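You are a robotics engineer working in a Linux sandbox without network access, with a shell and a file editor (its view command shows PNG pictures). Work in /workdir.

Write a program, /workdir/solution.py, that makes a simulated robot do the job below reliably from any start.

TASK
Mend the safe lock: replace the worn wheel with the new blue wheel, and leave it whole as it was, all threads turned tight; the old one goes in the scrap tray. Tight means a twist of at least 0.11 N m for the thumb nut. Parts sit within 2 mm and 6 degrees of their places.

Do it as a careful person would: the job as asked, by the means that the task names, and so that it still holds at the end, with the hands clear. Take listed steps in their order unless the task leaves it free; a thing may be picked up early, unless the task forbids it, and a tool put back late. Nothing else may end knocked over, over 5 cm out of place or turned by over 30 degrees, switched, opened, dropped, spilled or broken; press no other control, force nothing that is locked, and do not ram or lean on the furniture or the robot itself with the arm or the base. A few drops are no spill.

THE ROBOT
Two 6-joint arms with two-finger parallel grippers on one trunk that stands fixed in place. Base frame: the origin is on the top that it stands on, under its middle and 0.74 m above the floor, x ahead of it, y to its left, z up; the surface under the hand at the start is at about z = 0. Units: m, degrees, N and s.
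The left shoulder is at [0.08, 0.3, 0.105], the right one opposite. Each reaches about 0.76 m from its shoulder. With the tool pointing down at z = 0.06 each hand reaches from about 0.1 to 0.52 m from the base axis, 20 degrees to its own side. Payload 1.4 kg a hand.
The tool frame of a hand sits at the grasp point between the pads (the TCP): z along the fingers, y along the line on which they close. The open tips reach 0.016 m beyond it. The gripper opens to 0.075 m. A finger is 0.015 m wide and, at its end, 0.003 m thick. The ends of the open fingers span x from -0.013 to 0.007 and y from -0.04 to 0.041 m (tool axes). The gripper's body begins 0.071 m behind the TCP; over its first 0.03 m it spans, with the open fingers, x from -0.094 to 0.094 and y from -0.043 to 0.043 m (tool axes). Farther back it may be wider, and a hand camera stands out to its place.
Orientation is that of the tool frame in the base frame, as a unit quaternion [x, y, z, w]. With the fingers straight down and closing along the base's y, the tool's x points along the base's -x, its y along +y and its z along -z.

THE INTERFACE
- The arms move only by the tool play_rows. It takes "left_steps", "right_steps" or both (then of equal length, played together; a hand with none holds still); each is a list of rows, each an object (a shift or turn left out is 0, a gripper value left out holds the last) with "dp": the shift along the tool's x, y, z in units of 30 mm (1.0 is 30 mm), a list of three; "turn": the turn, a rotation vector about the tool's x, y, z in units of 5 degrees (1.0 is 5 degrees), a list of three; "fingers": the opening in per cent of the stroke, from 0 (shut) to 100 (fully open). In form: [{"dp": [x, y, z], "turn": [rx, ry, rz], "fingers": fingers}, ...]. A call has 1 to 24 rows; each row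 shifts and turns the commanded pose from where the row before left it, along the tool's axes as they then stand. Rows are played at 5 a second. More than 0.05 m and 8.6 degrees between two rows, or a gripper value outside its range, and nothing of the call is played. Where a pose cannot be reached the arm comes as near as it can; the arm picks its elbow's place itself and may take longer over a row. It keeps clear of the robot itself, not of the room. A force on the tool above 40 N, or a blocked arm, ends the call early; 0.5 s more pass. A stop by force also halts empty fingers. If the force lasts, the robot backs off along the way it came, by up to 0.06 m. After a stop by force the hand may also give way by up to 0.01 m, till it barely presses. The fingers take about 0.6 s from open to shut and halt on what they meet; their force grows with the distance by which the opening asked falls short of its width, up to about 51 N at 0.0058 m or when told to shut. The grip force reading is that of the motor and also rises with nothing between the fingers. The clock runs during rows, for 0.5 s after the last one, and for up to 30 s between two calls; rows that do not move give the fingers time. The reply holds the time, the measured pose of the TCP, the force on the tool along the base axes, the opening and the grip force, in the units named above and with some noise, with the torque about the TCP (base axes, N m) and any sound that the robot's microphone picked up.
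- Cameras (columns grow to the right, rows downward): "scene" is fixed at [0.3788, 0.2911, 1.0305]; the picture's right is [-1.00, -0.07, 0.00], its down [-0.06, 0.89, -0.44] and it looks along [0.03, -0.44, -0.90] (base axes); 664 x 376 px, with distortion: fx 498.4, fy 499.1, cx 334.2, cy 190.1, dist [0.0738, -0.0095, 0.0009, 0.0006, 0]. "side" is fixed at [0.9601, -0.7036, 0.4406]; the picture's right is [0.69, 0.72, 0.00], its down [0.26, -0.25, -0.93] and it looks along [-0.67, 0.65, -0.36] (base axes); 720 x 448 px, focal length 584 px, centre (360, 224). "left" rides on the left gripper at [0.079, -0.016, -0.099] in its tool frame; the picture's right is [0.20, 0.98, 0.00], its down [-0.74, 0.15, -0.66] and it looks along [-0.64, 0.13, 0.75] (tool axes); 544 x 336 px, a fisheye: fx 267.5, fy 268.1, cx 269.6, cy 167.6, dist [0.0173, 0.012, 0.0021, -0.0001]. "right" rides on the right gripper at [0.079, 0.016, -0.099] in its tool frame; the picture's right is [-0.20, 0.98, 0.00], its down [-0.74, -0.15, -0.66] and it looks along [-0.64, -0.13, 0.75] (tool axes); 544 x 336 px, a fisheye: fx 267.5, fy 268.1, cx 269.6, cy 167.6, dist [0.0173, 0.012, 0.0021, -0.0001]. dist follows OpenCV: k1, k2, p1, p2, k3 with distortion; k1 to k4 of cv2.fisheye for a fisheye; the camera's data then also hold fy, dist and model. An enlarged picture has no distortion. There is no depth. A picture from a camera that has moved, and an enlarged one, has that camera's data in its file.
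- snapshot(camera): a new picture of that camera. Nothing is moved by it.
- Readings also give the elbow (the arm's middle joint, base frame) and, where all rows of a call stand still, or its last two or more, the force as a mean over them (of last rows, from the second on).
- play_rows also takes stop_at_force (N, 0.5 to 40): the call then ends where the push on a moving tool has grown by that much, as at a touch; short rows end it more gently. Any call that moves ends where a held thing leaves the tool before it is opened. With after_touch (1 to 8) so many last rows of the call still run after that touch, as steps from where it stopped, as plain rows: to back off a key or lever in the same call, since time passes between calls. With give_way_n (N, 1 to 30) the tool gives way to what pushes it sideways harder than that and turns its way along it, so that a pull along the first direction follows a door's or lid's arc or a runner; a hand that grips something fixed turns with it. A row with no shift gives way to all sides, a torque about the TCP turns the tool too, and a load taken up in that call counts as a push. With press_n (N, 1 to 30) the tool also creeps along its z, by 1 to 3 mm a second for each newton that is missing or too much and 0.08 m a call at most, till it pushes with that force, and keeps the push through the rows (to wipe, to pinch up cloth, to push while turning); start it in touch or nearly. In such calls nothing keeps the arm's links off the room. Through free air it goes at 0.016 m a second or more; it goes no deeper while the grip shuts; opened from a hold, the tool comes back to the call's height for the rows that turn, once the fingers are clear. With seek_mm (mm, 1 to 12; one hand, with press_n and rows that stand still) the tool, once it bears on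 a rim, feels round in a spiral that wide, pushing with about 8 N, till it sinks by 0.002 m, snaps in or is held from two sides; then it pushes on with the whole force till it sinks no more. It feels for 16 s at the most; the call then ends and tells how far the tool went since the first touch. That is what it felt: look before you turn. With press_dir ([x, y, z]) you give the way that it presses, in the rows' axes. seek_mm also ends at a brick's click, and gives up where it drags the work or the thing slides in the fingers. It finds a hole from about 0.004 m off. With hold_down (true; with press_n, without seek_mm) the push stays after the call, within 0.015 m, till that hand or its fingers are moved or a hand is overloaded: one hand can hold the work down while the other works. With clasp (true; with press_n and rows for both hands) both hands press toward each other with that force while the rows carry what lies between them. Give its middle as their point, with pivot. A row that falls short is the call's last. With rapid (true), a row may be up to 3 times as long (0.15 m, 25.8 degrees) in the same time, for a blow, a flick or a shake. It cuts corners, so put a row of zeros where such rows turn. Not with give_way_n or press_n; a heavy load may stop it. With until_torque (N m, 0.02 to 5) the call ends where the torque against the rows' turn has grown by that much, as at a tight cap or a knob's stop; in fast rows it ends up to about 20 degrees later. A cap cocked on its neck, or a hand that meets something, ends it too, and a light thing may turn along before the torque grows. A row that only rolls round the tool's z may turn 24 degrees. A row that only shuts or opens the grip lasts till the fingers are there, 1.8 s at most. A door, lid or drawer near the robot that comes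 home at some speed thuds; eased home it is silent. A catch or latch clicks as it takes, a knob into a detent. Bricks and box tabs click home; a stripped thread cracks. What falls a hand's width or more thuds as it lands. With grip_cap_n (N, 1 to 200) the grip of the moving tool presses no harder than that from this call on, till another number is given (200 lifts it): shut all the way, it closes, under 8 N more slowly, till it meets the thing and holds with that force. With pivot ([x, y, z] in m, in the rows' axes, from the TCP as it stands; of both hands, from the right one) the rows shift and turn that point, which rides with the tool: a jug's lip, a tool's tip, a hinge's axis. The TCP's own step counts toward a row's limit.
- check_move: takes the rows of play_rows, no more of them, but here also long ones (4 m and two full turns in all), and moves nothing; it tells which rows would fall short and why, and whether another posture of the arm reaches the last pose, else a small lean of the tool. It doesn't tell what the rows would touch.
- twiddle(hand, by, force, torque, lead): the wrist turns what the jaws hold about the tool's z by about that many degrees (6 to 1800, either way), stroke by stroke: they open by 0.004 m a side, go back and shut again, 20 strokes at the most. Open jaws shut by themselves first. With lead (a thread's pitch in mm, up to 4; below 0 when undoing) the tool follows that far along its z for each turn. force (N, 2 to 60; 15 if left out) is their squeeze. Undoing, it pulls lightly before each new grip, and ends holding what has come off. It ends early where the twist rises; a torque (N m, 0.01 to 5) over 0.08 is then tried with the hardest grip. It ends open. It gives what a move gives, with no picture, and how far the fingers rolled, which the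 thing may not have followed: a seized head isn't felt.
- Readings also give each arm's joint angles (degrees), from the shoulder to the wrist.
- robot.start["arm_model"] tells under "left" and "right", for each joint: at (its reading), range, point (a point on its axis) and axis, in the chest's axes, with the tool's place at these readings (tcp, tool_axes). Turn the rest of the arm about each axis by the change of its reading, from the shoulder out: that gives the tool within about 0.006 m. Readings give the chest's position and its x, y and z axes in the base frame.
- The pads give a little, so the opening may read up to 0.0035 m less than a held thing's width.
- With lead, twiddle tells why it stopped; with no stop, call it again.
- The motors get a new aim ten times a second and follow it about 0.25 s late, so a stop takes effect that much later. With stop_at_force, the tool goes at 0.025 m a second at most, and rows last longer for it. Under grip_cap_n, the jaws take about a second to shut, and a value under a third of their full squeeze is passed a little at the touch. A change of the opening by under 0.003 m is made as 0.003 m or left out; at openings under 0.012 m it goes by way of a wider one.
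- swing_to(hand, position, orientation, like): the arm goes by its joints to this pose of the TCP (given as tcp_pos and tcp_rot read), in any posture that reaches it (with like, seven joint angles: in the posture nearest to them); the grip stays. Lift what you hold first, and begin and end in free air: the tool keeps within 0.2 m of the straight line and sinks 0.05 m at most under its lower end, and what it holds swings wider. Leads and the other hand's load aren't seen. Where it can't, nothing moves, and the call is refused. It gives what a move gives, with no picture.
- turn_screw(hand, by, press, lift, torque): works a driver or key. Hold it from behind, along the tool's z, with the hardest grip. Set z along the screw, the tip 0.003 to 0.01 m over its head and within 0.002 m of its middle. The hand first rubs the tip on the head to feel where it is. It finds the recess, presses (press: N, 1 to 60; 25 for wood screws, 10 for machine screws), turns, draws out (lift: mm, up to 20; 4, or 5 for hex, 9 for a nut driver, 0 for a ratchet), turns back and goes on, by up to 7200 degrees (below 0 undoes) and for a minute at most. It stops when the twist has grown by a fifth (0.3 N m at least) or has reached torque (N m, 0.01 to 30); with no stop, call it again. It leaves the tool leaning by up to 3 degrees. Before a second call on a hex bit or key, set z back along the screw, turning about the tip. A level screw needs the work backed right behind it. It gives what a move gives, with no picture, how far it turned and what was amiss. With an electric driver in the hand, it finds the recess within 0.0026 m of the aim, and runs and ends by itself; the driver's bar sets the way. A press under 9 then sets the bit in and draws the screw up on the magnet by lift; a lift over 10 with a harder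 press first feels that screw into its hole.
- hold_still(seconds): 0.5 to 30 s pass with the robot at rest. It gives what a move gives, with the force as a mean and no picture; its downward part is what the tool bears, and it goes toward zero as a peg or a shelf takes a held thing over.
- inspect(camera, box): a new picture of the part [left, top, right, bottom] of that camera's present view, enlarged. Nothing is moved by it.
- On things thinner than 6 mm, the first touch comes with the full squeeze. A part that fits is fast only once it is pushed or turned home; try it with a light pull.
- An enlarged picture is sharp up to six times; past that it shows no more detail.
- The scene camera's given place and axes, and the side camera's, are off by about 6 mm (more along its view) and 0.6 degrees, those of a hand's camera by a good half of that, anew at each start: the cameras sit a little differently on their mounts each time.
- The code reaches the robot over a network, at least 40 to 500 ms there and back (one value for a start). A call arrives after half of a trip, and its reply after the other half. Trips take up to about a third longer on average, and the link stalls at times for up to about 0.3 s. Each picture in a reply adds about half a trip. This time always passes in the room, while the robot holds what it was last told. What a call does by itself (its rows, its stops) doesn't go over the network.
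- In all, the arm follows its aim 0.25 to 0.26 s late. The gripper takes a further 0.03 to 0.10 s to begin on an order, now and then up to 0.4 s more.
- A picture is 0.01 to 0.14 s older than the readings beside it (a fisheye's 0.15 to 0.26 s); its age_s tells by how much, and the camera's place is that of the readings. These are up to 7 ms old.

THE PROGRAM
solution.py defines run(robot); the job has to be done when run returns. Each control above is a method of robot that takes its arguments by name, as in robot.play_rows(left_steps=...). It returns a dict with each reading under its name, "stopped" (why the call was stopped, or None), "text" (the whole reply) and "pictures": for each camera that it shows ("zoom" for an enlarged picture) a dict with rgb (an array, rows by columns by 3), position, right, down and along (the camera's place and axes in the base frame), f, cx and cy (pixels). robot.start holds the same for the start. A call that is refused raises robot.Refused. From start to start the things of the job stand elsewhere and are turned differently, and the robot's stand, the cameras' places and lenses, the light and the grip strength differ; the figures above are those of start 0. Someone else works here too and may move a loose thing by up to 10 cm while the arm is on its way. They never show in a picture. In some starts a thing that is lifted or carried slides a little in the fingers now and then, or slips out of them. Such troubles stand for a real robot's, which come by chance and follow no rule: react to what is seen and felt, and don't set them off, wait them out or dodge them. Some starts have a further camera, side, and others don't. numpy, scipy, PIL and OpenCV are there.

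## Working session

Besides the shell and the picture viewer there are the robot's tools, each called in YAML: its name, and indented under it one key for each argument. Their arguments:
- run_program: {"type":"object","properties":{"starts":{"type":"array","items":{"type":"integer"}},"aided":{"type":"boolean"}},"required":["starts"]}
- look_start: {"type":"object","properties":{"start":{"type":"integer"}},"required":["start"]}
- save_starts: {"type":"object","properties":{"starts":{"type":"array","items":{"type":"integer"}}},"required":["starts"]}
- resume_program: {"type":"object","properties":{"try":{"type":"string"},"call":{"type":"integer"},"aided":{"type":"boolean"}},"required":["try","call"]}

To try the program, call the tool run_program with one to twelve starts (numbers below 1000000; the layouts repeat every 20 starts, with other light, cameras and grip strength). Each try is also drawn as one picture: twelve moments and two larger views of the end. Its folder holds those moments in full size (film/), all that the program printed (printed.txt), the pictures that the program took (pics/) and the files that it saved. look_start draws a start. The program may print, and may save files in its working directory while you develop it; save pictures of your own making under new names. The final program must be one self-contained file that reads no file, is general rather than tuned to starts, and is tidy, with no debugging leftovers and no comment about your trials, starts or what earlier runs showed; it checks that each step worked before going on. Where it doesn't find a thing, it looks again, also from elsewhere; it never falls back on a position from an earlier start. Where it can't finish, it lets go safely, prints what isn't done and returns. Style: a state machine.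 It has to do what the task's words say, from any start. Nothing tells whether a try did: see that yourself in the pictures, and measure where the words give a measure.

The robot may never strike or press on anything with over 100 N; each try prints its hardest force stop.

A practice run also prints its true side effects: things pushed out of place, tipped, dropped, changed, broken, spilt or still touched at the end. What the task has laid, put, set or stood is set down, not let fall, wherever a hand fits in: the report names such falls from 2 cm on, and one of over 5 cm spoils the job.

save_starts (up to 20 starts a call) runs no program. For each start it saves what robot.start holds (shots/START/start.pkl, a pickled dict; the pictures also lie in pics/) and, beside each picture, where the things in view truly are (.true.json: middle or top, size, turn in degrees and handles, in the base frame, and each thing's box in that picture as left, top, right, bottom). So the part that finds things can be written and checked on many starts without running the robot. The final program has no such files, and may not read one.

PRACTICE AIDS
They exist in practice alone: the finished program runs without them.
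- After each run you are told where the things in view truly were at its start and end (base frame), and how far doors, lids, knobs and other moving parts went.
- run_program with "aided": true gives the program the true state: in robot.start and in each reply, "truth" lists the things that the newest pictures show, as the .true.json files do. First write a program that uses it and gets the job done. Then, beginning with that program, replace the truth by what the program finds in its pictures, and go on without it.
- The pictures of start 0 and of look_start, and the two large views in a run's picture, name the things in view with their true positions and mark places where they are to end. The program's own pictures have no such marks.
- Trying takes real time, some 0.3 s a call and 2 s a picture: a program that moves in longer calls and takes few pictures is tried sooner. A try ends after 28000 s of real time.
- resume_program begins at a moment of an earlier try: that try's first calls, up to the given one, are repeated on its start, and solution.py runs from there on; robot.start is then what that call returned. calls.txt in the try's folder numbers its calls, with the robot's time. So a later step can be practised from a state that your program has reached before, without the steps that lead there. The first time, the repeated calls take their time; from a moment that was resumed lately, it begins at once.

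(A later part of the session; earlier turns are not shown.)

```bash
cd /workdir; cat src/a_geometry.py; cat src/b_vision.py
```

```text
"""Mends the safe lock: the worn wheel goes in the scrap tray and the blue wheel takes its place.

One arm unscrews the two thumb nuts, lays them, the hood and the upper parts of the wheel pack on the bench,
swaps the wheel, puts everything back in reverse order and tightens the nuts. Things are found by fitting their
outlines to the cameras' pictures; the lock, which is screwed down, also serves to correct the arm's readings.
Job, near the end of the file, is the state machine.
"""
import functools
import itertools
from collections import Counter, namedtuple

import cv2
import numpy as np
from scipy.spatial import ConvexHull
from scipy.spatial.transform import Rotation

MM = 0.001
DEG = np.pi / 180
UP = np.array([0.0, 0.0, 1.0])
FINGERS_DOWN = np.diag([-1.0, 1.0, -1.0])
TIP = 16.2 * MM


class Trouble(Exception):
    """A step did not work out; the text says what is amiss."""


# ---------------------------------------------------------------- geometry

def turn(vector):
    return Rotation.from_rotvec(vector).as_matrix()


def turn_vector(matrix):
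    return Rotation.from_matrix(matrix[:3, :3]).as_rotvec()


def frame(position=(0, 0, 0), axes=None):
    pose = np.eye(4)
    pose[:3, 3] = position
    if axes is not None:
        pose[:3, :3] = axes
    return pose


def upright(position, yaw=0.0):
    return frame(position, turn(UP * yaw))


def shifted(pose, shift):
    return frame(shift) @ pose


def inverse(pose):
    return frame(-pose[:3, :3].T @ pose[:3, 3], pose[:3, :3].T)


def carry(pose, points):
    return np.asarray(points) @ pose[:3, :3].T + pose[:3, 3]


def difference(goal, pose):
    """Shift and turn, in the outer axes, that take pose to goal."""
    return np.r_[goal[:3, 3] - pose[:3, 3], turn_vector(goal[:3, :3] @ pose[:3, :3].T)]


def nudged(pose, step):
    return frame(pose[:3, 3] + step[:3], turn(step[3:]) @ pose[:3, :3])


def yaw_of(pose):
    return np.arctan2(pose[1, 0], pose[0, 0])


def tilt_of(pose):
    return np.arccos(min(1.0, abs(pose[2, 2])))


def wrapped(angle, period=2 * np.pi):
    return (angle + period / 2) % period - period / 2


def length(vector):
    return np.linalg.norm(vector, axis=-1)


def unit(vector):
    return vector / (length(vector)[..., None] + 1e-12)


def heading(tool):
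    """The way that the hand camera looks, seen from above."""
    return np.arctan2(-tool[0, 1], tool[1, 1])


def tool_at(tips, yaw, lean=0.0):
    """The tool's pose with the fingertips' middle at this point, leaning about the line on which they close."""
    axes = turn(UP * yaw) @ turn((0, -lean, 0)) @ FINGERS_DOWN
    return frame(tips - axes[:, 2] * TIP, axes)

# ---------------------------------------------------------------- shapes

# How a material differs from its surroundings, as weights on relative red, green and blue.
GREEN = (-2.6, 2.0, 0.6)
BRASS = (1.3, 0.3, -1.4)
GOLD = (1.0, 0.6, -1.0)
BLUE = (-1.2, 0.0, 1.2)
RED = (1.6, -1.6, 0.0)
BRIGHT = (0.2, 0.2, 0.5)
DARK = (-0.2, -0.7, 0.0)
LIT = (0.4, 0.4, 0.0)
ANY = (0.0, 0.0, 0.0)


class Prism:
    """An upright convex body, or with no height a flat mark, and the edges that it shows."""

    def __init__(self, outline, normals, heights, tint, crease=None, foot=True):
        self.outline, self.normals = outline, normals
        self.low, self.high = heights
        self.tint, self.crease, self.foot = tint, crease, foot
        every = max(1, len(outline) // 24)
        sides = np.unique(np.c_[normals, (normals * outline).sum(1)][::every].round(6), axis=0)
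        lids = [[0, 0, 1, self.high], [0, 0, -1, -self.low]]
        self.walls = np.r_[np.insert(sides, 2, 0, axis=1), lids] if self.high > self.low else None

    def edges(self, eye):
        facing = ((eye[:2] - self.outline) * self.normals).sum(1) > 0
        normals = np.c_[self.normals, np.zeros(len(facing))]
        tangents = np.cross(UP, normals)
        found = []
        for level, up in (self.high, 1), (self.low, -1):
            rim = np.c_[self.outline, np.full(len(facing), level)]
            if self.high == self.low:
                return [(rim, tangents, -normals, self.tint)]
            if (eye[2] - level) * up > 0:
                found += [(rim[side], tangents[side], -normals[side], tint)
                          for side, tint in ((~facing, self.tint), (facing, self.crease))]
            elif self.foot or up > 0:
                found.append((rim[facing], tangents[facing], -up * UP, self.tint))
        levels = np.arange(self.low + 1.2 * MM, self.high - 0.8 * MM, 2 * MM)
        for i in np.flatnonzero(facing != np.roll(facing, 1)):
            pair = self.normals[[i - 1, i]]
            corner = np.linalg.solve(pair, (pair * self.outline[[i - 1, i]]).sum(1))
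            found.append((np.c_[np.tile(corner, (len(levels), 1)), levels], UP,
                          -normals[i] - normals[i - 1], self.tint))
        return found


def disc(x, y, radius, heights, tint, **options):
    """A cylinder; all measures in mm."""
    angles = np.linspace(0, 2 * np.pi, 24 * int(np.clip(radius / 4, 1, 3)), endpoint=False)
    normals = np.c_[np.cos(angles), np.sin(angles)]
    return Prism((normals * radius + (x, y)) * MM, normals, np.multiply(heights, MM), tint, **options)


def block(x, y, half, heights, tint, rounding=0, **options):
    """A box with the given half length and half width; all measures in mm."""
    outline, normals = [], []
    for nx, ny in (1, 0), (0, 1), (-1, 0), (0, -1):
        reach = half[abs(nx)] - max(2, rounding)
        for along in np.linspace(-reach, reach, int(reach / 1.5) + 2):
            outline.append((x + nx * half[0] - ny * along, y + ny * half[1] + nx * along))
            normals.append((nx, ny))
        centre = np.subtract(outline[-1], (nx * rounding, ny * rounding))
        for angle in np.arctan2(ny, nx) + np.arange(15, 90 if rounding else 0, 15) * DEG:
            normals.append((np.cos(angle), np.sin(angle)))
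            outline.append(centre + np.multiply(normals[-1], rounding))
    return Prism(np.array(outline) * MM, np.array(normals, float), np.multiply(heights, MM), tint, **options)


class Wedge:
    """A convex body given by its corners; it only blocks the sight."""

    def __init__(self, corners):
        self.corners = np.multiply(corners, MM)
        self.walls = np.unique(ConvexHull(self.corners).equations.round(6), axis=0) * (1, 1, 1, -1)

    def edges(self, eye):
        return []


class Line:
    """A straight edge that shows from where the camera sits; measures in mm."""

    walls = None

    def __init__(self, start, end, inward, count, tint):
        self.row = np.linspace(start, end, count) * MM, unit(np.subtract(end, start)), np.array(inward), tint

    def edges(self, eye):
        return [self.row]


def opposite(tint):
    return tuple(-weight for weight in tint)


def strength(change, tints):
    """How well a relative change of colour agrees with a tint."""
    return np.where(tints.any(-1), (change * tints).sum(-1), 0.7 * length(change))


def hidden(points, eye, walls, margin):
    """Which of the points lie behind the convex body with these walls; it never hides what lies on it."""
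    gap = walls[:, 3] + np.where(walls[:, 2] > 0.99, -abs(margin), margin) - points @ walls[:, :3].T
    rate = (eye - points) @ walls[:, :3].T
    hit = gap / np.where(abs(rate) < 1e-9, 1e-9, rate)
    enter = np.where(rate <= -1e-9, hit, 0).max(1)
    leave = np.where(rate > -1e-9, hit, 1).min(1)
    return np.maximum(enter, 0) < leave


class Shape:
    """Prisms, each with its place in the shape's own frame."""

    def __init__(self, *prisms):
        self.pieces = [(np.eye(4), prism) for prism in prisms]

    def joined(self, *placed):
        """This shape together with others, each given with its place."""
        whole = Shape()
        whole.pieces = self.pieces + [(place @ at, prism) for other, place in placed for at, prism in other.pieces]
        return whole

    def rims(self):
        """Points round the ends of its bodies."""
        return np.vstack([carry(at, np.insert(prism.outline, 2, level, axis=1))
                          for at, prism in self.pieces for level in (prism.low, prism.high)])

    def hides(self, points, eye, margin):
        covered = np.zeros(len(points), bool)
        for at, prism in self.pieces:
            if prism.walls is not None:
                back = inverse(at)
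                covered |= hidden(carry(back, points), carry(back, eye), prism.walls, margin)
        return covered

    def gap(self, points):
        """About how near the nearest of the points comes; below 0 if it is inside."""
        gaps = [(carry(inverse(at), points) @ prism.walls[:, :3].T - prism.walls[:, 3]).max(1).min()
                for at, prism in self.pieces if prism.walls is not None]
        return min(gaps)

    def edges(self, eye):
        rows = []
        for at, prism in self.pieces:
            for points, tangents, inward, tint in prism.edges(carry(inverse(at), eye)):
                if tint and len(points):
                    columns = carry(at, points), tangents @ at[:3, :3].T, inward @ at[:3, :3].T, tint
                    rows.append(np.hstack([np.broadcast_to(column, points.shape) for column in columns]))
        rows = np.vstack(rows)
        return rows[~self.hides(rows[:, :3], eye, -0.25 * MM)]


# ---------------------------------------------------------------- pictures

Match = namedtuple("Match", "pose share count")


class View:
    """An undistorted picture, where it was taken from, and what blocks its sight."""

    def __init__(self, picture, pose, blockers=()):
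        self.image = picture["rgb"].astype(np.float32)
        self.f = picture["f"]
        self.centre = np.array([picture["cx"], picture["cy"]]) - 0.5
        self.size = np.array(self.image.shape[1::-1])
        self.pose, self.blockers = pose, blockers

    def project(self, points):
        local = carry(inverse(self.pose), points)
        return local[..., :2] / np.maximum(local[..., 2:], 1e-3) * self.f + self.centre

    def inside(self, pixels, border=3):
        return ((pixels > border) & (pixels < self.size - 1 - border)).all(-1)

    def blocked(self, points, margin=1.2 * MM):
        covered = np.zeros(len(points), bool)
        for shape, pose in self.blockers:
            back = inverse(pose)
            covered |= shape.hides(carry(back, points), carry(back, self.pose[:3, 3]), margin)
        return covered

    def pixels_per_metre(self, pose):
        return self.f / max(carry(inverse(self.pose), pose[:3, 3])[2], 0.05)

    def sample(self, pixels):
        pixels = pixels.astype(np.float32)
        return cv2.remap(self.image, pixels[..., 0], pixels[..., 1], cv2.INTER_LINEAR, borderMode=cv2.BORDER_REPLICATE)

    def outline(self, shape, pose, clipped=True):
        """The shape's edges in sight: points, their pixels, normals into the shape, and tints."""
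        rows = shape.edges(carry(inverse(pose), self.pose[:3, 3]))
        points = carry(pose, rows[:, :3])
        pixels = self.project(points)
        along, inward = (self.project(points + 1e-4 * rows[:, k:k + 3] @ pose[:3, :3].T) - pixels for k in (3, 6))
        normals = unit(along)[:, ::-1] * (1, -1)
        normals *= np.where((normals * inward).sum(1) < 0, -1, 1)[:, None]
        keep = self.inside(pixels) & ~self.blocked(points) if clipped else slice(None)
        return rows[keep, :3], pixels[keep], normals[keep], rows[keep, 9:]

    def steps(self, pixels, normals, tints, reach):
        """How far along each normal the best colour step lies, and how strong it is."""
        offsets = np.arange(-reach - 4, reach + 4.01, 0.5)
        line = pixels[:, None] + offsets[None, :, None] * normals[:, None]
        across = (normals[:, ::-1] * (1, -1))[:, None]
        profile = sum(self.sample(line + k * across) for k in (-1.2, 0, 1.2)) / 3
        taps = np.arange(-3, 3.01, 0.5)
        kernel = taps * np.exp(-taps ** 2 / 2)
        windows = np.lib.stride_tricks.sliding_window_view(profile, len(taps), axis=1)
        change = windows @ (kernel / kernel[taps > 0].sum())
        offsets = offsets[6:-6]
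        tinted = strength(change / (windows.mean(-1) + 8), tints[:, None])
        crisp = length(change)
        peak = (crisp[:, 1:-1] >= crisp[:, :-2]) & (crisp[:, 1:-1] > crisp[:, 2:])
        merit = np.clip(tinted[:, 1:-1], 0, 0.45) * np.exp(-(offsets[1:-1] / reach) ** 2) * peak
        rows, best = np.arange(len(pixels)), merit.argmax(1) + 1
        before, at, after = (crisp[rows, best + k] for k in (-1, 0, 1))
        fine = 0.25 * (before - after) / np.minimum(before - 2 * at + after, -1e-6)
        return offsets[best] + np.clip(fine, -0.25, 0.25), tinted[rows, best] * (merit.max(1) > 0)

    def hits(self, shape, pose):
        """For each of the shape's edge points in sight, whether the picture has an edge there."""
        _, pixels, normals, tints = self.outline(shape, pose)
        if not len(pixels):
            return np.zeros(0, bool)
        miss, clearness = self.steps(pixels, normals, tints, 3)
        return (abs(miss) < 2) & (clearness > 0.1)


def camera_pose(picture):
    axes = np.array([picture[name] for name in ("right", "down", "along")], float).T
    return frame(picture["position"], Rotation.from_matrix(axes).as_matrix())


def fit(shape, guess, view, slack, reach=4 * MM):
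    """Move the shape till its edges lie on the picture's edges.

    slack holds how far the guess may be off along and about its own axes, in mm and degrees.
    """
    trust = np.diag(1 / (np.array(slack) * np.repeat([MM, DEG], 3)) ** 2)
    pose, moves = guess, [nudged(np.eye(4), step) for step in np.eye(6) * 1e-5]
    for narrowing in 1, 1, 0.6, 0.35, 0.2, 0.1, 0.1:
        points, pixels, normals, tints = view.outline(shape, pose)
        if not len(points):
            return Match(guess, 0.0, 0)
        scale = view.pixels_per_metre(pose)
        span = max(2.0, round(reach * narrowing * scale))
        miss, clearness = view.steps(pixels, normals, tints, span)
        slope = np.stack([((view.project(carry(pose @ move, points)) - pixels) * normals).sum(1)
                          for move in moves], 1) / 1e-5
        weight, limit = np.clip((clearness - 0.05) / 0.12, 0, 1), max(0.6, span / 4)
        drift = inverse(guess) @ pose
        drift = np.r_[drift[:3, 3], turn_vector(drift)]
        step = np.zeros(6)
        for softening in 4, 2, 1, 1, 1:
            robust = weight / (1 + ((miss - slope @ step) / (limit * softening)) ** 2) ** 2 / (limit + 0.4) ** 2
            normal = slope.T @ (slope * robust[:, None]) + trust
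            step = np.linalg.solve(normal, slope.T @ (robust * miss) - trust @ drift)
        pose = pose @ nudged(np.eye(4), step)
    count = int(((abs(miss - slope @ step) < max(1.3, 0.3 * MM * scale)) & (weight > 0.3)).sum())
    return Match(pose, count / len(miss), count)


def best_of(matches):
    return max(matches, key=lambda match: match.count * match.share)


def scan(shape, guess, view, span, step, yaws=(0.0,), best=1):
    """Slide the shape over its level round the guess; gives the poses that match the picture best."""
    blur = max(1.0, 0.7 * step * view.pixels_per_metre(guess))
    tones = cv2.GaussianBlur(np.log(view.image + 8), (0, 0), blur)
    gradient = np.stack(np.gradient(tones, axis=(1, 0)), -1) * blur * 2.5
    ticks = np.arange(-span, span + step / 2, step)
    shifts = np.array([(x, y, 0) for x in ticks for y in ticks])
    scores = []
    for yaw in yaws:
        pose = guess @ upright((0, 0, 0), yaw)
        points, _, normals, tints = view.outline(shape, pose, clipped=False)
        chosen = np.unique(np.linspace(0, len(points) - 1, 140).astype(int))
        pixels = view.project(carry(pose, points[chosen])[None] + shifts[:, None])
        column, row = np.moveaxis(np.clip(pixels.round().astype(int), 0, view.size - 1), -1, 0)
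        response = strength(np.einsum("gnca,na->gnc", gradient[row, column], normals[chosen]), tints[chosen])
        scores.append((np.clip(response / 0.25, -0.5, 1) * view.inside(pixels)).mean(1))
    scores, poses = np.array(scores), []
    for _ in range(best):
        i, j = np.unravel_index(scores.argmax(), scores.shape)
        poses.append(shifted(guess @ upright((0, 0, 0), yaws[i]), shifts[j]))
        scores[:, length(shifts - shifts[j]) < 4 * step] = -1
    return poses


def level_grid(centre, span, step, height):
    ticks = np.arange(-span, span + step / 2, step)
    return np.stack(np.broadcast_arrays(centre[0] + ticks[:, None], centre[1] + ticks, height), -1)


def patches(view, tint, radius, centre, span):
    """Places round the centre, on its level, where a patch of this tint and size stands out; the clearest first."""
    points = level_grid(centre, span, radius / 4, centre[2])
    pixels = view.project(points)
    tones = np.log(view.sample(pixels) + 8)
    change = cv2.GaussianBlur(tones, (0, 0), 2.5) - cv2.GaussianBlur(tones, (0, 0), 8)
    score = strength(change, np.array(tint)) * view.inside(pixels)
    peaks = (score == cv2.dilate(score, np.ones((13, 13)))) & (score > 0.02)
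    return points[peaks][np.argsort(-score[peaks])]


def notch_turn(view, pose, part):
    """How far the part is turned from the pose, going by the notch in its rim; 0 if that does not stand out."""
    width, depth, angle = part.notch
    floor, across = part.radius - depth, np.array([-3, -1, 1, 3]) * 0.4 * MM
    deep, wide = np.linspace(floor + 0.6 * MM, part.radius - 0.9 * MM, 7), np.linspace(-0.37, 0.37, 7) * width
    rows = [[(r, side * width / 2 + out, part.height) for r in deep] for side in (-1, 1) for out in across]
    rows += [[(floor + out, y, part.height) for y in wide] for out in across]
    turns = np.arange(-180, 180, 0.5) * DEG
    points = carry(pose, np.einsum("aij,nj->ani", turn(UP * (turns[:, None] + angle)), np.reshape(rows, (-1, 3))))
    tones = np.log(view.sample(view.project(points)) + 8).reshape(len(turns), 3, 4, 7, 3)
    jumps = length(np.diff(tones - 0.6 * tones.mean(-1, keepdims=True), axis=2))
    sides = np.sqrt(np.clip(jumps[:, :, 1] - (jumps[:, :, 0] + jumps[:, :, 2]) / 4, 0, 0.3).mean(2))
    seen = ~view.blocked(points.reshape(-1, 3), 0.5 * MM).reshape(len(turns), -1).any(1)
    scores = sum(np.roll(sides.prod(1) * seen, k) for k in (-1, 0, 1))
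    best = turns[scores.argmax()]
    return best * (scores.max() > 2.5 * scores[abs(wrapped(turns - best)) > 30 * DEG].max() + 0.003)
```

```bash
cd /workdir; cat src/d_arm.py; cat dbg.py; cat exp70.py
```

```text
# ---------------------------------------------------------------- the arm

FULL_OPENING = 75 * MM
TURNING_JOINTS = [0, 1, 3, 4, 5, 6]
ELBOW, LEAST_BEND = 2, 28 * DEG
RUN_UP = np.array([0.45, -0.8, -1.0, 1.2, 1.0, 1.0]) * DEG
# Corners of the hand in mm: its body up to the wrist's motor, whichever way that is rolled; the camera on its stalk.
BODY_CORNERS = np.r_[list(itertools.product((-100, -42, 15), (-46, 46), (-71,))),
                     turn(UP * np.arange(16)[:, None] * 22.5 * DEG) @ (100, 0, 0) + (-44, 0, -150)]
CAMERA_CORNERS = np.r_[list(itertools.product((68, 108), (-34, 34), (-89, -128))), [(0, 0, -120)]]
HAND_BODY = Shape(Wedge(BODY_CORNERS), Wedge(CAMERA_CORNERS))


@functools.lru_cache
def finger_bodies(opening, sweep=0.0):
    """The room that the fingers take up, also while they open further by sweep."""
    sections = (16.2, -5.5, 2.6), (-11, -40, 7.5), (-52, -95, 25)
    return Shape(*(Wedge([(x, side * (opening / 2 / MM + y), z) for z, back, thick in pair
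                          for x in (7, back) for y in (0, thick + sweep / 2 / MM)])
                   for side in (-1, 1) for pair in (sections[:2], sections[1:])))


def hand_bodies(opening, sweep=0.0):
    return finger_bodies(opening, sweep).joined((HAND_BODY, np.eye(4)))


def finger_outlines(opening):
    lines = (((4.5, 0, 16.24), (-3.5, 0, 16.24), (0, 1, 0), 12), ((-6.7, 0, 14.3), (-21.9, 0.11, -2.84), (0, 1, 0), 24),
             ((6.37, 3.26, 13), (6.37, 6.66, -7), (0, -1, 0), 30), ((6.4, 1.2, 16), (6.4, 2, 16), (0, 0, -1), 4))
    out = np.array([0, opening / 2 / MM, 0])
    return Shape(*(Line((out + start) * mirror, (out + end) * mirror, np.multiply(inward, mirror), count, opposite(LIT))
                   for mirror in ((1, 1, 1), (1, -1, 1)) for start, end, inward, count in lines))


def row_between(start, goal):
    step = inverse(start) @ goal
    return {"dp": (step[:3, 3] / 0.03).tolist(), "turn": (turn_vector(step) / (5 * DEG)).tolist()}


def box_round(points, camera, lens):
    """The part of a camera's present view that holds these points."""
    local = carry(inverse(camera), points)
    radius = length(local[:, :2])[:, None] + 1e-9
    if lens.get("model") == "fisheye":
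        angle = np.arctan2(radius, local[:, 2:])
        spread = angle * (1 + lens["dist"][0] * angle ** 2 + lens["dist"][1] * angle ** 4)
    else:
        spread = radius / np.maximum(local[:, 2:], 0.01)
        spread *= 1 + lens.get("dist", [0])[0] * np.minimum(spread, 1) ** 2
    pixels = local[:, :2] / radius * spread * lens["f"] + (lens["cx"], lens["cy"])
    size = np.array(lens["rgb"].shape[1::-1])
    low, high = np.clip(pixels.min(0), 0, size), np.clip(pixels.max(0), 0, size)
    half = np.maximum(high - low, size / 4) / 2
    middle = np.clip((low + high) / 2, half, size - half)
    return [int(edge) for edge in np.r_[middle - half, middle + half]]


class SceneCamera:
    def __init__(self, robot):
        self.robot, self.lens = robot, robot.start["pictures"]["scene"]

    def look(self, points):
        """An enlarged picture of these points, and the camera's pose."""
        box = box_round(points, camera_pose(self.lens), self.lens)
        picture = self.robot.inspect(camera="scene", box=box)["pictures"]["zoom"]
        return picture, camera_pose(picture)


class Arm:
    """One arm with its hand camera. Poses are true ones: what the pictures have taught is applied to the readings."""

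    def __init__(self, robot, side):
        self.robot, self.side, self.reply = robot, side, robot.start
        model, chest = robot.start["arm_model"][side], np.array(robot.start["chest position"])
        self.rest = np.array(model["at"])[TURNING_JOINTS] * DEG
        self.limits = np.array(model["range"])[TURNING_JOINTS] * DEG + np.array([1, -1]) * DEG
        self.limits[ELBOW, 0] = LEAST_BEND
        self.pivots = np.array(model["point"])[TURNING_JOINTS] + chest
        self.axes = unit(np.array(model["axis"])[TURNING_JOINTS])
        self.tool = frame(model["tcp"] + chest, Rotation.from_matrix(np.array(model["tool_axes"]).T).as_matrix())
        self.lens = robot.start["pictures"][side]
        self.read_mount = self.mount = inverse(self.reading()) @ camera_pose(self.lens)
        self.offsets, self.residue = np.zeros(9), np.zeros(6)
        self.doubt = np.diag(np.r_[np.array([0.8, 0.8, 0.8, 2.5, 2.5, 2]) * DEG, np.array([15, 15, 4]) * MM] ** 2)
        self.drag = np.array([0.25, 0.45, 0.4, 0.55, 0.6, 0.45]) * DEG
        self.droop = self.usual_droop = np.zeros(6)
        self.lose_aim()

    # -- readings and kinematics

    def reading(self):
        return frame(self.reply[self.side + "_tcp_pos"], Rotation.from_quat(self.reply[self.side + "_tcp_rot"]).as_matrix())

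    def angles(self):
        return np.array(self.reply[self.side + "_joint angles"])[TURNING_JOINTS] * DEG

    def opening(self):
        return self.reply[self.side + "_gripper_width"]

    def twist(self):
        return self.reply[self.side + "_moment"][2]

    def chain(self, angles):
        """The tool's pose as it would be read at these joint angles, and how each joint moves it."""
        pose, pivots, axes = np.eye(4), [], []
        for pivot, axis, swing in zip(self.pivots, self.axes, turn(self.axes * (angles - self.rest)[:, None])):
            pivots.append(carry(pose, pivot))
            axes.append(pose[:3, :3] @ axis)
            pose = pose @ frame(pivot - swing @ pivot, swing)
        pose = pose @ self.tool
        return pose, np.c_[np.cross(axes, pose[:3, 3] - np.array(pivots)), axes].T

    def error_basis(self, angles):
        return np.c_[self.chain(angles)[1], np.eye(6)[:, :3]]

    def corrected(self, reading, angles):
        return nudged(reading, self.error_basis(angles) @ self.offsets + self.residue)

    def pose(self):
        return self.corrected(self.reading(), self.angles())

    def learn(self, believed, true):
        """Take in that the tool, believed to be at one pose, was seen to be at another."""
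        basis = self.error_basis(self.angles())
        surprise = difference(true, believed) + self.residue
        noise = np.diag(np.repeat([1.0 * MM, 0.25 * DEG], 3) ** 2)
        gain = self.doubt @ basis.T @ np.linalg.inv(basis @ self.doubt @ basis.T + noise)
        self.offsets = self.offsets + gain @ surprise
        self.doubt = self.doubt - gain @ basis @ self.doubt
        self.residue = surprise - basis @ gain @ surprise
        self.goal = self.corrected(self.chain(self.posture)[0], self.posture)

    def reach(self, points):
        return length(points[..., :2] - self.pivots[0, :2])

    def bearing(self, point):
        away = point[:2] - self.pivots[0, :2]
        return np.arctan2(away[1], away[0])

    def roll(self, pose):
        return wrapped(heading(pose) - self.bearing(pose[:3, 3]))

    def solve(self, goal, seed=None):
        """Joint angles that bring the tool to the goal; out of reach, the tool leans before it falls short."""
        if seed is None:
            seed = np.array([self.bearing(goal[:3, 3]), 25 * DEG, 80 * DEG, 75 * DEG, 90 * DEG, self.roll(goal)])
            seed[[0, 5]] *= np.sign(self.axes[[0, 5], 2])
        angles, weights = np.clip(seed, *self.limits.T), np.repeat([1, 0.02], 3)
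        for _ in range(60):
            pose, slopes = self.chain(angles)
            miss = difference(goal, nudged(pose, np.c_[slopes, np.eye(6)[:, :3]] @ self.offsets + self.residue))
            free = np.ones(6, bool)
            for _ in range(2):
                weighted = slopes * weights[:, None] * free
                step = np.linalg.solve(weighted.T @ weighted + 1e-6 * np.eye(6), weighted.T @ (miss * weights))
                free &= abs(np.clip(angles + step, *self.limits.T) - angles) > 1e-9
            angles = np.clip(angles + step * min(1, 0.25 / (abs(step).max() + 1e-9)), *self.limits.T)
            if abs(step).max() < 1e-4:
                break
        return angles, miss

    def margin(self, goal):
        """The least room, as an angle, that any joint has left at the goal; below 0 if it is out of reach."""
        angles, miss = self.solve(goal)
        short = length(miss[:3]) / 0.05 + length(miss[3:])
        return -short if short > 0.1 * DEG else abs(angles[:, None] - self.limits).min()

    def fouls_robot(self, goal):
        """Whether the robot's own body is in the way of the goal, or nearly so."""
        nearer = shifted(goal, -unit(goal[:3, 3] * (1, 1, 0)) * 6 * MM)
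        aims = [self.aim] + [self.chain(self.solve(pose)[0])[0] for pose in (shifted(goal, UP * 0.06), nearer)]
        answer = self.robot.check_move(**{self.side + "_steps": list(map(row_between, aims, aims[1:]))})
        return "body" in answer["text"]

    # -- motion

    def play(self, aims, opening=None, **options):
        """Command the tool through these poses, one a row."""
        for first in range(0, len(aims), 24):
            rows = []
            for aim in aims[first:first + 24]:
                rows.append(row_between(self.aim, aim))
                if opening is not None:
                    rows[-1]["fingers"] = float(np.clip(opening / FULL_OPENING * 100, 0, 100))
                self.aim = aim
            self.reply = self.robot.play_rows(**{self.side + "_steps": rows}, **options)
            self.check_aim()

    def check_aim(self):
        """A call that was stopped, or that ran out of reach, has left the command elsewhere than meant."""
        stopped, miss = self.reply["stopped"], length(difference(self.aim, self.reading())[:3])
        if stopped or miss > 30 * MM or any("out of reach" in name for name in self.reply):
            self.lose_aim()
            if stopped or miss > 10 * MM:
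                raise Trouble(f"the arm ended {miss / MM:.0f} mm from its aim: {stopped or 'it could not follow'}")

    def lose_aim(self):
        """After a call that left the command somewhere unknown, go on from where the tool is."""
        self.aim, self.goal, self.aim_known = self.reading(), self.pose(), False
        self.posture, self.running = self.angles(), np.zeros(6)

    def regain_aim(self):
        """In free air, set the command outright to where the tool is; reckoned row by row, it drifts."""
        place, rotation, angles = (self.reply[self.side + name] for name in ("_tcp_pos", "_tcp_rot", "_joint angles"))
        try:
            reply = self.robot.swing_to(hand=self.side, position=place, orientation=rotation, like=angles)
        except self.robot.Refused:
            return
        self.lose_aim()
        self.reply, self.aim_known, self.droop = reply, True, self.usual_droop

    def route(self, start, goal, stride, swing):
        """Poses along an arc round the shoulder; the tool turns the way round that the wrist can go."""
        sweep = wrapped(self.bearing(goal[:3, 3]) - self.bearing(start[:3, 3]))
        spin = self.roll(goal) - self.roll(start) + sweep
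        lean = turn_vector(turn(-UP * spin) @ goal[:3, :3] @ start[:3, :3].T)
        first, last = start[:3, 3] - self.pivots[0], turn(-UP * sweep) @ (goal[:3, 3] - self.pivots[0])
        count = int(max(length(goal[:3, 3] - start[:3, 3]) / stride, np.hypot(spin, length(lean)) / swing)) + 1
        return [frame(self.pivots[0] + turn(UP * sweep * share) @ (first + (last - first) * share),
                      turn(UP * spin * share) @ turn(lean * share) @ start[:3, :3])
                for share in np.arange(1, count + 1) / count]

    def follow(self, postures, **options):
        """Run through joint postures, leading each joint by what its friction holds it back."""
        aims = [self.aim]
        for angles in postures:
            self.running = np.clip(self.running + (angles - self.posture) / (0.15 * DEG), -1, 1)
            self.posture = angles
            led = self.chain(np.clip(angles + self.running * self.drag + self.droop, *self.limits.T))[0]
            last, step = aims[-1], difference(led, aims[-1])
            size = max(length(step[:3]) / (48 * MM), length(step[3:]) / (8.5 * DEG))
            count = int(size / (3 if options.get("rapid") else 1)) + 1
            aims += [nudged(last, step * (k + 1) / count) for k in range(count)]
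        self.play(aims[1:], **options)

    def move(self, *goals, stride=25 * MM, swing=6.5 * DEG, **options):
        """Go through the goals, by this much of a shift and a turn in a row."""
        postures = [self.posture]
        for goal in goals:
            for pose in self.route(self.goal, goal, stride, swing):
                postures.append(self.solve(pose, postures[-1])[0])
            self.goal = goal
        self.follow(postures[1:], **options)

    def shift(self, vector, stride=4 * MM, **options):
        self.move(shifted(self.goal, vector), stride=stride, **options)

    def relax(self):
        """Take the push off whatever the tool touches."""
        self.goal = self.pose()
        self.posture, self.running = self.solve(self.goal, self.posture)[0], np.zeros(6)
        self.follow([self.posture])

    def open_to(self, opening):
        self.play([self.aim], opening)

    def squeeze(self, force):
        self.play([self.aim], 0, grip_cap_n=force)

    def joint_miss(self):
        """How far each joint is short of the posture that it was sent to."""
        wanted, slopes = self.chain(self.posture)
        return np.linalg.lstsq(slopes, difference(wanted, self.reading()), rcond=1e-2)[0]

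    def ease_to(self, goal, run_up=RUN_UP):
        """Come down on the goal with every joint running one way, so that its friction acts alike each time."""
        if not self.aim_known:
            self.regain_aim()
        angles, self.goal = self.solve(goal, self.posture)[0], goal
        self.follow([angles + run_up * share for share in (1, 1, 0.66, 0.33, 0, 0)])

    def find_friction(self):
        """Approach the present pose from two sides to learn how far the joints trail and droop."""
        goal, misses = self.goal, []
        for way in (-1, 1) * 2:
            self.ease_to(goal, 1.6 * way * RUN_UP)
            misses.append(self.joint_miss())
        trail = (misses[0] + misses[2] - misses[1] - misses[3]) / 4 * np.sign(RUN_UP)
        self.drag = np.clip(self.drag + trail, 0.1 * DEG, 1.5 * DEG)
        self.droop = self.usual_droop = np.clip(self.droop + np.mean(misses, 0), -2 * DEG, 2 * DEG)

    def settle(self, goal, across=0.8 * MM, along=1.0 * MM, tries=6):
        """Ease to the goal, in free air, till the readings show the tool there; tells whether it came near."""
        for attempt in range(tries):
            self.ease_to(goal)
            lag = self.joint_miss()
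            if abs(lag).max() > 2.5 * DEG or abs(self.droop + 0.4 * lag - self.usual_droop).max() > 1.5 * DEG:
                self.lose_aim()
            else:
                self.droop = self.droop + 0.4 * lag
            miss = difference(self.pose(), goal) / (1 + 0.15 * attempt)
            if length(miss[:2]) < across and abs(miss[2]) < along:
                break
        return length(miss[:3]) < 3 * MM

    # -- sight

    def look(self, points):
        """An enlarged picture of these points from the hand camera, and that camera's pose."""
        box = box_round(points, self.pose() @ self.mount, self.lens)
        picture = self.robot.inspect(camera=self.side, box=box)["pictures"]["zoom"]
        return picture, self.corrected(camera_pose(picture) @ inverse(self.read_mount), self.angles()) @ self.mount

    def find_mount(self):
        """How the camera sits on the hand, going by the open fingertips, and what share of their outline was seen."""
        self.reply = self.robot.hold_still(seconds=0.5)
        corners = [(x, y * 52 * MM, z) for x, z in ((10 * MM, 25 * MM), (-15 * MM, -5 * MM)) for y in (-1, 1)]
        box = box_round(np.array(corners), self.mount, self.lens)
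        picture = self.robot.inspect(camera=self.side, box=box)["pictures"]["zoom"]
        self.read_mount = inverse(self.reading()) @ camera_pose(picture)
        view, tips = View(picture, self.read_mount), finger_outlines(self.opening())
        guess = scan(tips, np.eye(4), view, 14 * MM, 0.8 * MM)[0]
        match = fit(tips, guess, view, (4, 4, 4, 0.15, 0.15, 0.15), 2.5 * MM)
        return inverse(match.pose) @ self.read_mount, match.share
"""dev wrapper: runs lib.run with logging; pickles the job at each state for resuming."""
import sys,os,pickle,copyreg,time,traceback,functools
os.environ['OMP_NUM_THREADS']=os.environ['OPENBLAS_NUM_THREADS']='1'
sys.path.insert(0,'/workdir')
import numpy as np, cv2
cv2.setNumThreads(1)
import lib
from lib import *
import tools
np.set_printoptions(suppress=True,linewidth=200,precision=1)
THINGS=[*NUTS,HOOD,CAM,SPACER,RED_WHEEL,WORN_WHEEL,NEW_WHEEL,BASE,CLOSED_LOCK,TRAY,STAND,*FALLEN_NUTS]
def thing(i): return THINGS[i]
for c in (Thing,Part,FallenNut): copyreg.pickle(c,lambda t:(thing,(THINGS.index(t),)))
def six(d): return np.r_[d[:3]/MM,d[3:]/DEG]
class Proxy:
    def __init__(s,r,n=0): s.r,s.n,s.t,s.truth,s.pic,s.start,s.Refused=r,n,0,[],0,r.start,r.Refused
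    def __reduce__(s): return (int,())
    def __getattr__(s,k):
        f=getattr(s.r,k)
        def call(**kw):
            s.n+=1; out=f(**kw); s.t=out.get('t',s.t); s.truth=out.get('truth',s.truth); s.pic+=bool(out.get('pictures'))
            extra={k:v for k,v in out.items() if not k.startswith(('right_','left_','chest','stop','right joints allow','left joints allow')) and k not in('pictures','text','t','truth') and v and 'would fall' not in k}
            if extra: print('   !',s.n,extra)
            return out
        return call
NOTE=[""]; R=None; FITS=[]; VIEWS=[]
def tru(part=None):
    key={'outer thumb nut':'nut','bolt-side thumb nut':'nut','drive cam':'cam'}.get(part.name,'nut' if 'nut' in part.name else part.name) if part else ''
    return ' '.join(f"<{t['name'][:6]} {np.array(t['centre'])*1000} y{t.get('yaw')} t{t.get('tilt')}>" for t in R.truth if 'centre' in t and key in t['name'] and not any(w in t['name'] for w in('box','leaflet')))
def wrap(cls,name,after):
    f=getattr(cls,name)
    @functools.wraps(f)
    def g(self,*a,**k):
        n0=len(FITS); before=after(self,None,None,a,True); out='raised'
        try: out=f(self,*a,**k); return out
        finally: after(self,out,before,a,False,FITS[n0:])
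    setattr(cls,name,g)
def best(fits): 
    m=best_of(fits) if fits else None; note,NOTE[0]=NOTE[0],''
    return f'{m.share:.2f}/{m.count}'+(f'x{len(fits)}' if len(fits)>2 else '')+' '+note if m else '-'
def install():
    fit0=lib.fit
    def fit(shape,guess,view,*a):
        m=fit0(shape,guess,view,*a); FITS.append(m); VIEWS[:]=max(VIEWS*(bool(VIEWS) and VIEWS[0][0] is view)+[(view,shape,m.pose,m.count*m.share)],key=lambda x:x[3]),; return m
    view0=Bench.view; os.makedirs('vw',exist_ok=True)
    def view(b,eye,points,subjects=()):
        v=view0(b,eye,points,subjects); a=b.arm
        pickle.dump(dict(jpg=cv2.imencode('.jpg',v.image.astype(np.uint8),[1,96])[1],f=v.f,centre=v.centre,pose=v.pose,hand=eye is a,subjects=list(subjects),places=b.places,seated=b.seated,held=b.held,in_hand=b.in_hand,mount=a and a.mount,opening=a and a.opening(),state=STATE[0],truth=R.truth),open(f'vw/{R.n}.pkl','wb'))
        return v
    Bench.view=view
    lib.fit=fit
    notch0=lib.notch_turn
    def notch(*a):
        out=notch0(*a); NOTE[0]=f'n{out/DEG:.1f}'; return out
    lib.notch_turn=notch
    def shot(tag):
        if VIEWS:
            v,s,p,_=VIEWS[0]; cv2.imwrite(f'bad_{R.n}_{tag}.jpg',tools.draw(v,(s,p))[...,::-1])
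    def lock(b,out,before,a,pre,fits=()):
        if pre: return
        ok=not isinstance(out,str)
        print(f'    lock {best(fits)}',six(difference(out[1],out[0])) if ok else out,*(('held-seat',six(difference(out[1]@b.in_hand,b.seat(b.held)))) if ok and b.held else ()),f'#{R.n}')
        out='' if ok else out
        if out=='raised' or max(m.share for m in fits)<.72: shot('lock')
    def held(b,out,before,a,pre,fits=()):
        if pre: return b.in_hand
        print(f'    held {best(fits)}',six(difference(b.in_hand,before)),f'#{R.n}')
        if out=='raised' or max(m.share for m in fits)<.7: shot('held')
    def rec(b,out,before,a,pre,fits=()):
        if pre: return
        th=a[0]; p=b.places.get(th)
        print(f'    see {th.name[:9] if th not in FALLEN_NUTS else 'nut '+th.name[-4:]} {type(a[2]).__name__[:3]} {out} {best(fits)}',*((p[:3,3]/MM,f'y{yaw_of(p)/DEG:.1f} t{tilt_of(p)/DEG:.0f}','d',six(difference(p,a[1]))[:3]) if out is True else (a[1][:3,3]/MM,)),tru(th),f'#{R.n}')
        if out is not True or max(m.share for m in fits)<.7: shot('see')
    def lower(h,out,before,a,pre,fits=()):
        if pre: return
        b=h.bench; print('    lower',*(('drift',six(h.drift)[[0,1,5]]) if a[1]==7*MM else ()),np.array(a)/MM,'short',out if out=='raised' else round(out/MM,1),'at',b.held_pose()[:3,3]/MM,'F',h.arm.reply[h.arm.side+'_force'])
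    def grip(a,out,before,args,pre,fits=()):
        if not pre and (STATE[0] not in('loosen','run_down') or args[0]==CARRYING_GRIP): print('    grip',a.reply[a.side+'_grip_force'],round(a.opening()/MM,1),'tips',carry(a.pose(),(0,0,TIP))/MM,'h',round(heading(a.pose())/DEG),'tilt',round(tilt_of(a.pose())/DEG),'F',a.reply[a.side+'_force'])
    def free(h,out,before,a,pre,fits=()):
        if pre: return print(f'{h.arm.twist():.2f}',end=' ')
        if out: print('free')
    def unpinch(h,out,before,a,pre,fits=()):
        if pre and STATE[0]=='run_down': print(f'{h.arm.twist():.2f}',end=' ')
        if not pre and STATE[0]=='tighten' and R.truth:
            R.snapshot(camera=h.arm.side); print('YAW',[x['yaw'] for x in R.truth if x['name']=='thumb nut' and x['centre'][2]>.05])
    def friction(a,out,before,args,pre,fits=()):
        if not pre: print('    drag',(a.drag/DEG*10).round(),'droop',(a.droop/DEG*10).round(),'offs',a.offsets[:6]/DEG,a.offsets[6:]/MM)
    def mount(a,out,before,args,pre,fits=()):
        if not pre: print('    mount',best(fits),(out[0]-a.read_mount)[:3,3]/MM)
    for c,n,f in((Bench,'sight_tool',lock),(Bench,'see_held',held),(Bench,'recognise',rec),(Hand,'lower',lower),(Arm,'squeeze',grip),(Hand,'comes_free',free),(Hand,'unpinch_nut',unpinch),(Arm,'find_friction',friction),(Arm,'find_mount',mount)): wrap(c,n,f)
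    settle0=Arm.settle; miss0=Arm.joint_miss; LAGS=[]
    def joint_miss(a):
        m=miss0(a); LAGS.append((m,difference(a.pose(),a.goal))); return m
    def settle(a,*args,**k):
        LAGS.clear(); ok=settle0(a,*args,**k)
        if not ok:
            print('    UNSETTLED',R.n,'q',a.posture/DEG,'droop',a.droop/DEG)
            for m,d in LAGS: print('       lag',m/DEG,'miss',d[:3]/MM)
        return ok
    Arm.settle,Arm.joint_miss=settle,joint_miss
    leaf0=Bench.find_leaflet
    def leaf(b,eye):
        n0=len(FITS); ok=leaf0(b,eye); d=inverse(b.places[BASE])@b.leaflet; print('    leaflet',ok,best(FITS[n0:]),d[:2,3]/MM,round(yaw_of(d)/DEG,1)); return ok
    Bench.find_leaflet=leaf
    hits0=View.hits
    def hits(v,*a):
        h=hits0(v,*a); print('    hits',h.sum(),len(h)); return h
    View.hits=hits
    twist0=Arm.twist
    def twist(a):
        v=twist0(a)
        if STATE[0]=='tighten': print(v,end=',')
        return v
    Arm.twist=twist
STATE=['']
def main(robot,saved=None,stop=None,prepare=None,most=10):
    global R
    install(); R=Proxy(robot); screen=sys.stdout; sys.stdout=open('log.txt','w',buffering=1)
    if saved:
        job,name,R.n=pickle.load(open(saved,'rb')); job.bench.scene.robot=R; reply=R.hold_still(seconds=0.5)
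        for a in job.arms: a.robot,a.reply=R,reply
        state=getattr(job,name); job.hand.__dict__.setdefault('drift',np.zeros(6)); job.__dict__.setdefault('astray',False); job.__dict__.setdefault('further_turns',NUTS*2); job.__dict__.setdefault('lost_at',{}); job.hand.__dict__.setdefault('setbacks',0)
        for a in job.arms: a.limits[ELBOW,0]=LEAST_BEND
        if hasattr(job,'turned'): job.undone=job.turned; job.idle_twists=job.idle_twist; job.__dict__.setdefault('thread',max(job.turned.values()))
    else: job=Job(R); state=job.find_lock
    if prepare: state=prepare(job,R) or state
    os.makedirs('st',exist_ok=True); troubles=Counter()
    while state:
        STATE[0]=name=state.__name__
        if name not in('next_move','step_done'):
            print(f'\n[{name} {job.steps[0][0].name if job.steps else ""}] t={R.t:.0f} call={R.n} cpu={time.process_time():.0f}'.lstrip('\n' if name not in('tighten','check_nut') else ''),flush=True)
            for a in job.arms: a.lens=dict(a.lens,rgb=np.zeros(a.lens['rgb'].shape[:2],bool)); a.reply={k:v for k,v in a.reply.items() if k!='pictures'}
            job.bench.scene.lens=dict(job.bench.scene.lens,rgb=np.zeros(job.bench.scene.lens['rgb'].shape[:2],bool))
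            pickle.dump((job,name,R.n),open(f'st/{R.n}.pkl','wb'))
            if stop and stop(job,name): break
        try: state=state()
        except (Trouble,robot.Refused) as t:
            print(f'TROUBLE: {t} (call {R.n})'); troubles.update(job.steps[:1] or [None])
            state=job.recover if max(troubles.values())<=most else None
        except Exception: traceback.print_exc(file=sys.stdout); break
    np.set_printoptions(precision=1); print('END t',R.t,'calls',R.n); R.snapshot(camera='scene'); print(tru())
    sys.stdout=screen; L=open('log.txt').read().split('\n')
    print(*[l[:130] for l in L if l.startswith(('TROUBLE','END','Trace'))][-7:],sep='\n')
    return job
"""stress test: drops parts on purpose at random rows"""
import dbg,lib,numpy as np,os,zlib
from lib import *
def go(robot,p=0.4,cap=6,saved=None):
    rng=np.random.default_rng(zlib.crc32(os.path.basename(os.getcwd()).encode())); J=[]; trig=[None]; done=[0]
    play0=Arm.play; hold0=Hand.now_holding
    def now_holding(h,part,pose):
        hold0(h,part,pose); trig[0]=int(rng.integers(5,30)) if rng.random()<p and done[0]<cap else None
    def play(a,aims,opening=None,**o):
        b=J[0].bench
        if b.held and trig[0] is not None and opening is None and dbg.STATE[0] in('pick','loosen','lay_aside','insert','scrap'):
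            if len(aims)>trig[0]:
                k=trig[0]; trig[0]=None; done[0]+=1; rows=[]
                for i,aim in enumerate(aims[:min(k+2,24)]):
                    rows.append(row_between(a.aim,aim)); a.aim=aim
                    if i>=min(k,22): rows[-1]['fingers']=min(100,(b.held.width+6*MM)/FULL_OPENING*100)
                a.reply=a.robot.play_rows(**{a.side+'_steps':rows}); z=b.held_pose()[:3,3]/MM
                a.reply=a.robot.hold_still(seconds=0.5)
                if z[2]>60: a.reply=a.robot.play_rows(**{a.side+'_steps':[{'fingers':0}]})
                a.lose_aim(); print('DROP',b.held.name,dbg.STATE[0],z)
                raise Trouble('injected drop')
            trig[0]-=len(aims)
        return play0(a,aims,opening,**o)
    Arm.play,Hand.now_holding=play,now_holding
    import io,contextlib
    with contextlib.redirect_stdout(io.StringIO()): job=dbg.main(robot,saved=saved,prepare=lambda job,R:J.append(job),most=16)
    print('left',len(job.steps),'drops',done[0])
```

```bash
cd /workdir; grep -n -E "DROP|TROUBLE" runs/055_start247/log.txt | cut -c1-160 | head -30; echo; n=$(grep -n "could not follow" runs/055_start247/log.txt | head -1 | cut -d: -f1); sed -n "$((n-40)),$((n+12))p" runs/055_start247/log.txt | cut -c1-210
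```

```text
27:DROP outer thumb nut lay_aside [221.1 138.4  12.9]
28:TROUBLE: injected drop (call 151)
32:TROUBLE: the outer thumb nut lay elsewhere than expected (call 157)
39:DROP outer thumb nut pick [220.9 139.9  65.3]
40:TROUBLE: injected drop (call 175)
44:TROUBLE: the thumb nut on its head lay elsewhere than expected (call 181)
56:TROUBLE: the thumb nut on its rim lay elsewhere than expected (call 225)
63:TROUBLE: the arm ended 44 mm from its aim: it could not follow (call 231)
67:TROUBLE: the arm ended 10 mm from its aim: it could not follow (call 235)
71:TROUBLE: the arm ended 10 mm from its aim: it could not follow (call 239)
75:TROUBLE: the arm ended 10 mm from its aim: it could not follow (call 243)
79:TROUBLE: the arm ended 10 mm from its aim: it could not follow (call 247)
83:TROUBLE: the arm ended 10 mm from its aim: it could not follow (call 251)
87:TROUBLE: the arm ended 10 mm from its aim: it could not follow (call 255)
91:TROUBLE: the arm ended 10 mm from its aim: it could not follow (call 259)
95:TROUBLE: the arm ended 10 mm from its aim: it could not follow (call 263)
99:TROUBLE: the arm ended 10 mm from its aim: it could not follow (call 267)
103:TROUBLE: the arm ended 10 mm from its aim: it could not follow (call 271)
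107:TROUBLE: the arm ended 10 mm from its aim: it could not follow (call 275)
111:TROUBLE: the arm ended 10 mm from its aim: it could not follow (call 279)
115:TROUBLE: the arm ended 10 mm from its aim: it could not follow (call 283)
119:TROUBLE: the arm ended 10 mm from its aim: it could not follow (call 287)
123:TROUBLE: the arm ended 10 mm from its aim: it could not follow (call 291)

    grip 14.5 24.3 tips [306.7 123.1  65.8] h 54 tilt 0 F [-0.2, -0.1, -1.5]
    held 0.98/92  [ 1.9 -0.1  0.2  0.1  1.5 -0. ] #143
[lay_aside outer thumb nut] t=210 call=143 cpu=8
    held 0.97/92  [ 0.1 -0.  -0.2  0.2  0.2 -0. ] #149
DROP outer thumb nut lay_aside [221.1 138.4  12.9]
TROUBLE: injected drop (call 151)
[recover outer thumb nut] t=218 call=151 cpu=8
[find_part outer thumb nut] t=222 call=154 cpu=8
    see outer thu Arm True 0.89/122x8  [222.2 141.2   0.6] y-89.0 t0 d [ 0.1 -0.1 -0.4] <thumb  [217. 141.   7.] y-3.0 t0> <thumb  [300.  38.  58.] y-90.0 t0> #157
TROUBLE: the outer thumb nut lay elsewhere than expected (call 157)
[recover outer thumb nut] t=223 call=157 cpu=14
[approach outer thumb nut] t=232 call=160 cpu=14
    see outer thu Arm True 0.88/120x8  [221.7 138.3   0.6] y-89.0 t0 d [-0.6 -2.9 -0.1] <thumb  [217. 141.   7.] y-3.0 t0> <thumb  [300.  38.  58.] y-90.0 t0> #165
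[pick outer thumb nut] t=239 call=165 cpu=15
    see outer thu Arm True 0.93/128x8  [221.3 139.3   1.8] y-89.0 t0 d [-0.3  1.1  1.2] <thumb  [217. 141.   7.] y-3.0 t0> <thumb  [300.  38.  58.] y-90.0 t0> #168
    grip 14.0 24.0 tips [220.8 139.4   6.1] h -89 tilt 0 F [1.6, -1.7, -0.4]
DROP outer thumb nut pick [220.9 139.9  65.3]
TROUBLE: injected drop (call 175)
[recover outer thumb nut] t=258 call=175 cpu=17
[find_part outer thumb nut] t=260 call=178 cpu=17
    see nut head Arm True 0.89/157x8  [243.  111.6   1.6] y-0.0 t0 d [ 0.2 -0.8 -1.2] <thumb  [237. 113.   7.] y-44.0 t180> <thumb  [300.  38.  58.] y-90.0 t0> #181
TROUBLE: the thumb nut on its head lay elsewhere than expected (call 181)
[recover thumb nut on its head] t=261 call=181 cpu=23
[approach thumb nut on its head] t=270 call=184 cpu=23
    see nut head Arm True 0.81/145x8  [243.6 111.5   3.4] y-0.0 t0 d [ 0.6 -0.   1.8] <thumb  [237. 113.   7.] y-44.0 t180> <thumb  [300.  38.  58.] y-90.0 t0> #190
[pick thumb nut on its head] t=277 call=190 cpu=25
    see nut head Arm True 0.95/148x8  [241.2 113.   -0.3] y0.0 t0 d [-2.4  1.5 -3.7] <thumb  [237. 113.   7.] y-44.0 t180> <thumb  [300.  38.  58.] y-90.0 t0> #197
    grip 57.7 23.0 tips [244.  114.1  11.5] h -140 tilt 35 F [-0.7, 0.0, 0.2]
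    held 0.99/113  [ 3.1  0.3  0.8 -0.2  0.6 -0.1] #207
[tip thumb nut on its head] t=303 call=207 cpu=27
    lower [7.4 5. ] short 3.1 at [ 145.5 -142.4   16.2] F [-0.2, 0.5, 4.7]
[find_part thumb nut on its head] t=324 call=222 cpu=27
    see nut  rim Arm True 0.74/123x8  [ 144.2 -132.7    2.9] y-79.7 t0 d [-0.1 -0.  -0.5] <thumb  [ 137. -127.   13.] y10.0 t90> <thumb  [300.  38.  58.] y-90.0 t0> #225
TROUBLE: the thumb nut on its rim lay elsewhere than expected (call 225)
[recover thumb nut on its rim] t=324 call=225 cpu=29
[approach thumb nut on its rim] t=329 call=228 cpu=29
   ! 229 {'left hand out of reach, approached as far as the arm can': 'row 1 (row 1: the arm would meet the other arm; short by 0.008 m and 2.0 degrees)'}
    see nut  rim Arm True 0.75/124x8  [ 144.1 -133.1    3. ] y-79.5 t0 d [-0.1 -0.5  0.1] <thumb  [ 137. -127.   13.] y10.0 t90> <thumb  [300.  38.  58.] y-90.0 t0> #230
[pick thumb nut on its rim] t=330 call=230 cpu=30
   ! 231 {'left hand out of reach, approached as far as the arm can': 'row 1 (row 1: the arm would meet the other arm; short by 0.014 m and 1.0 degrees)'}
TROUBLE: the arm ended 44 mm from its aim: it could not follow (call 231)
[recover thumb nut on its rim] t=332 call=231 cpu=30
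[approach thumb nut on its rim] t=334 call=234 cpu=30
   ! 235 {'left hand out of reach, approached as far as the arm can': 'row 1 (row 1: the arm would meet the other arm; short by 0.009 m and 2.0 degrees)'}
TROUBLE: the arm ended 10 mm from its aim: it could not follow (call 235)
[recover thumb nut on its rim] t=335 call=235 cpu=30
[approach thumb nut on its rim] t=337 call=238 cpu=30
   ! 239 {'left hand out of reach, approached as far as the arm can': 'row 1 (row 1: the arm would meet the other arm; short by 0.009 m and 2.0 degrees)'}
TROUBLE: the arm ended 10 mm from its aim: it could not follow (call 239)
[recover thumb nut on its rim] t=338 call=239 cpu=30
[approach thumb nut on its rim] t=341 call=242 cpu=30
   ! 243 {'left hand out of reach, approached as far as the arm can': 'row 1 (row 1: the arm would meet the other arm; short by 0.01 m and 2.0 degrees)'}
TROUBLE: the arm ended 10 mm from its aim: it could not follow (call 243)
```

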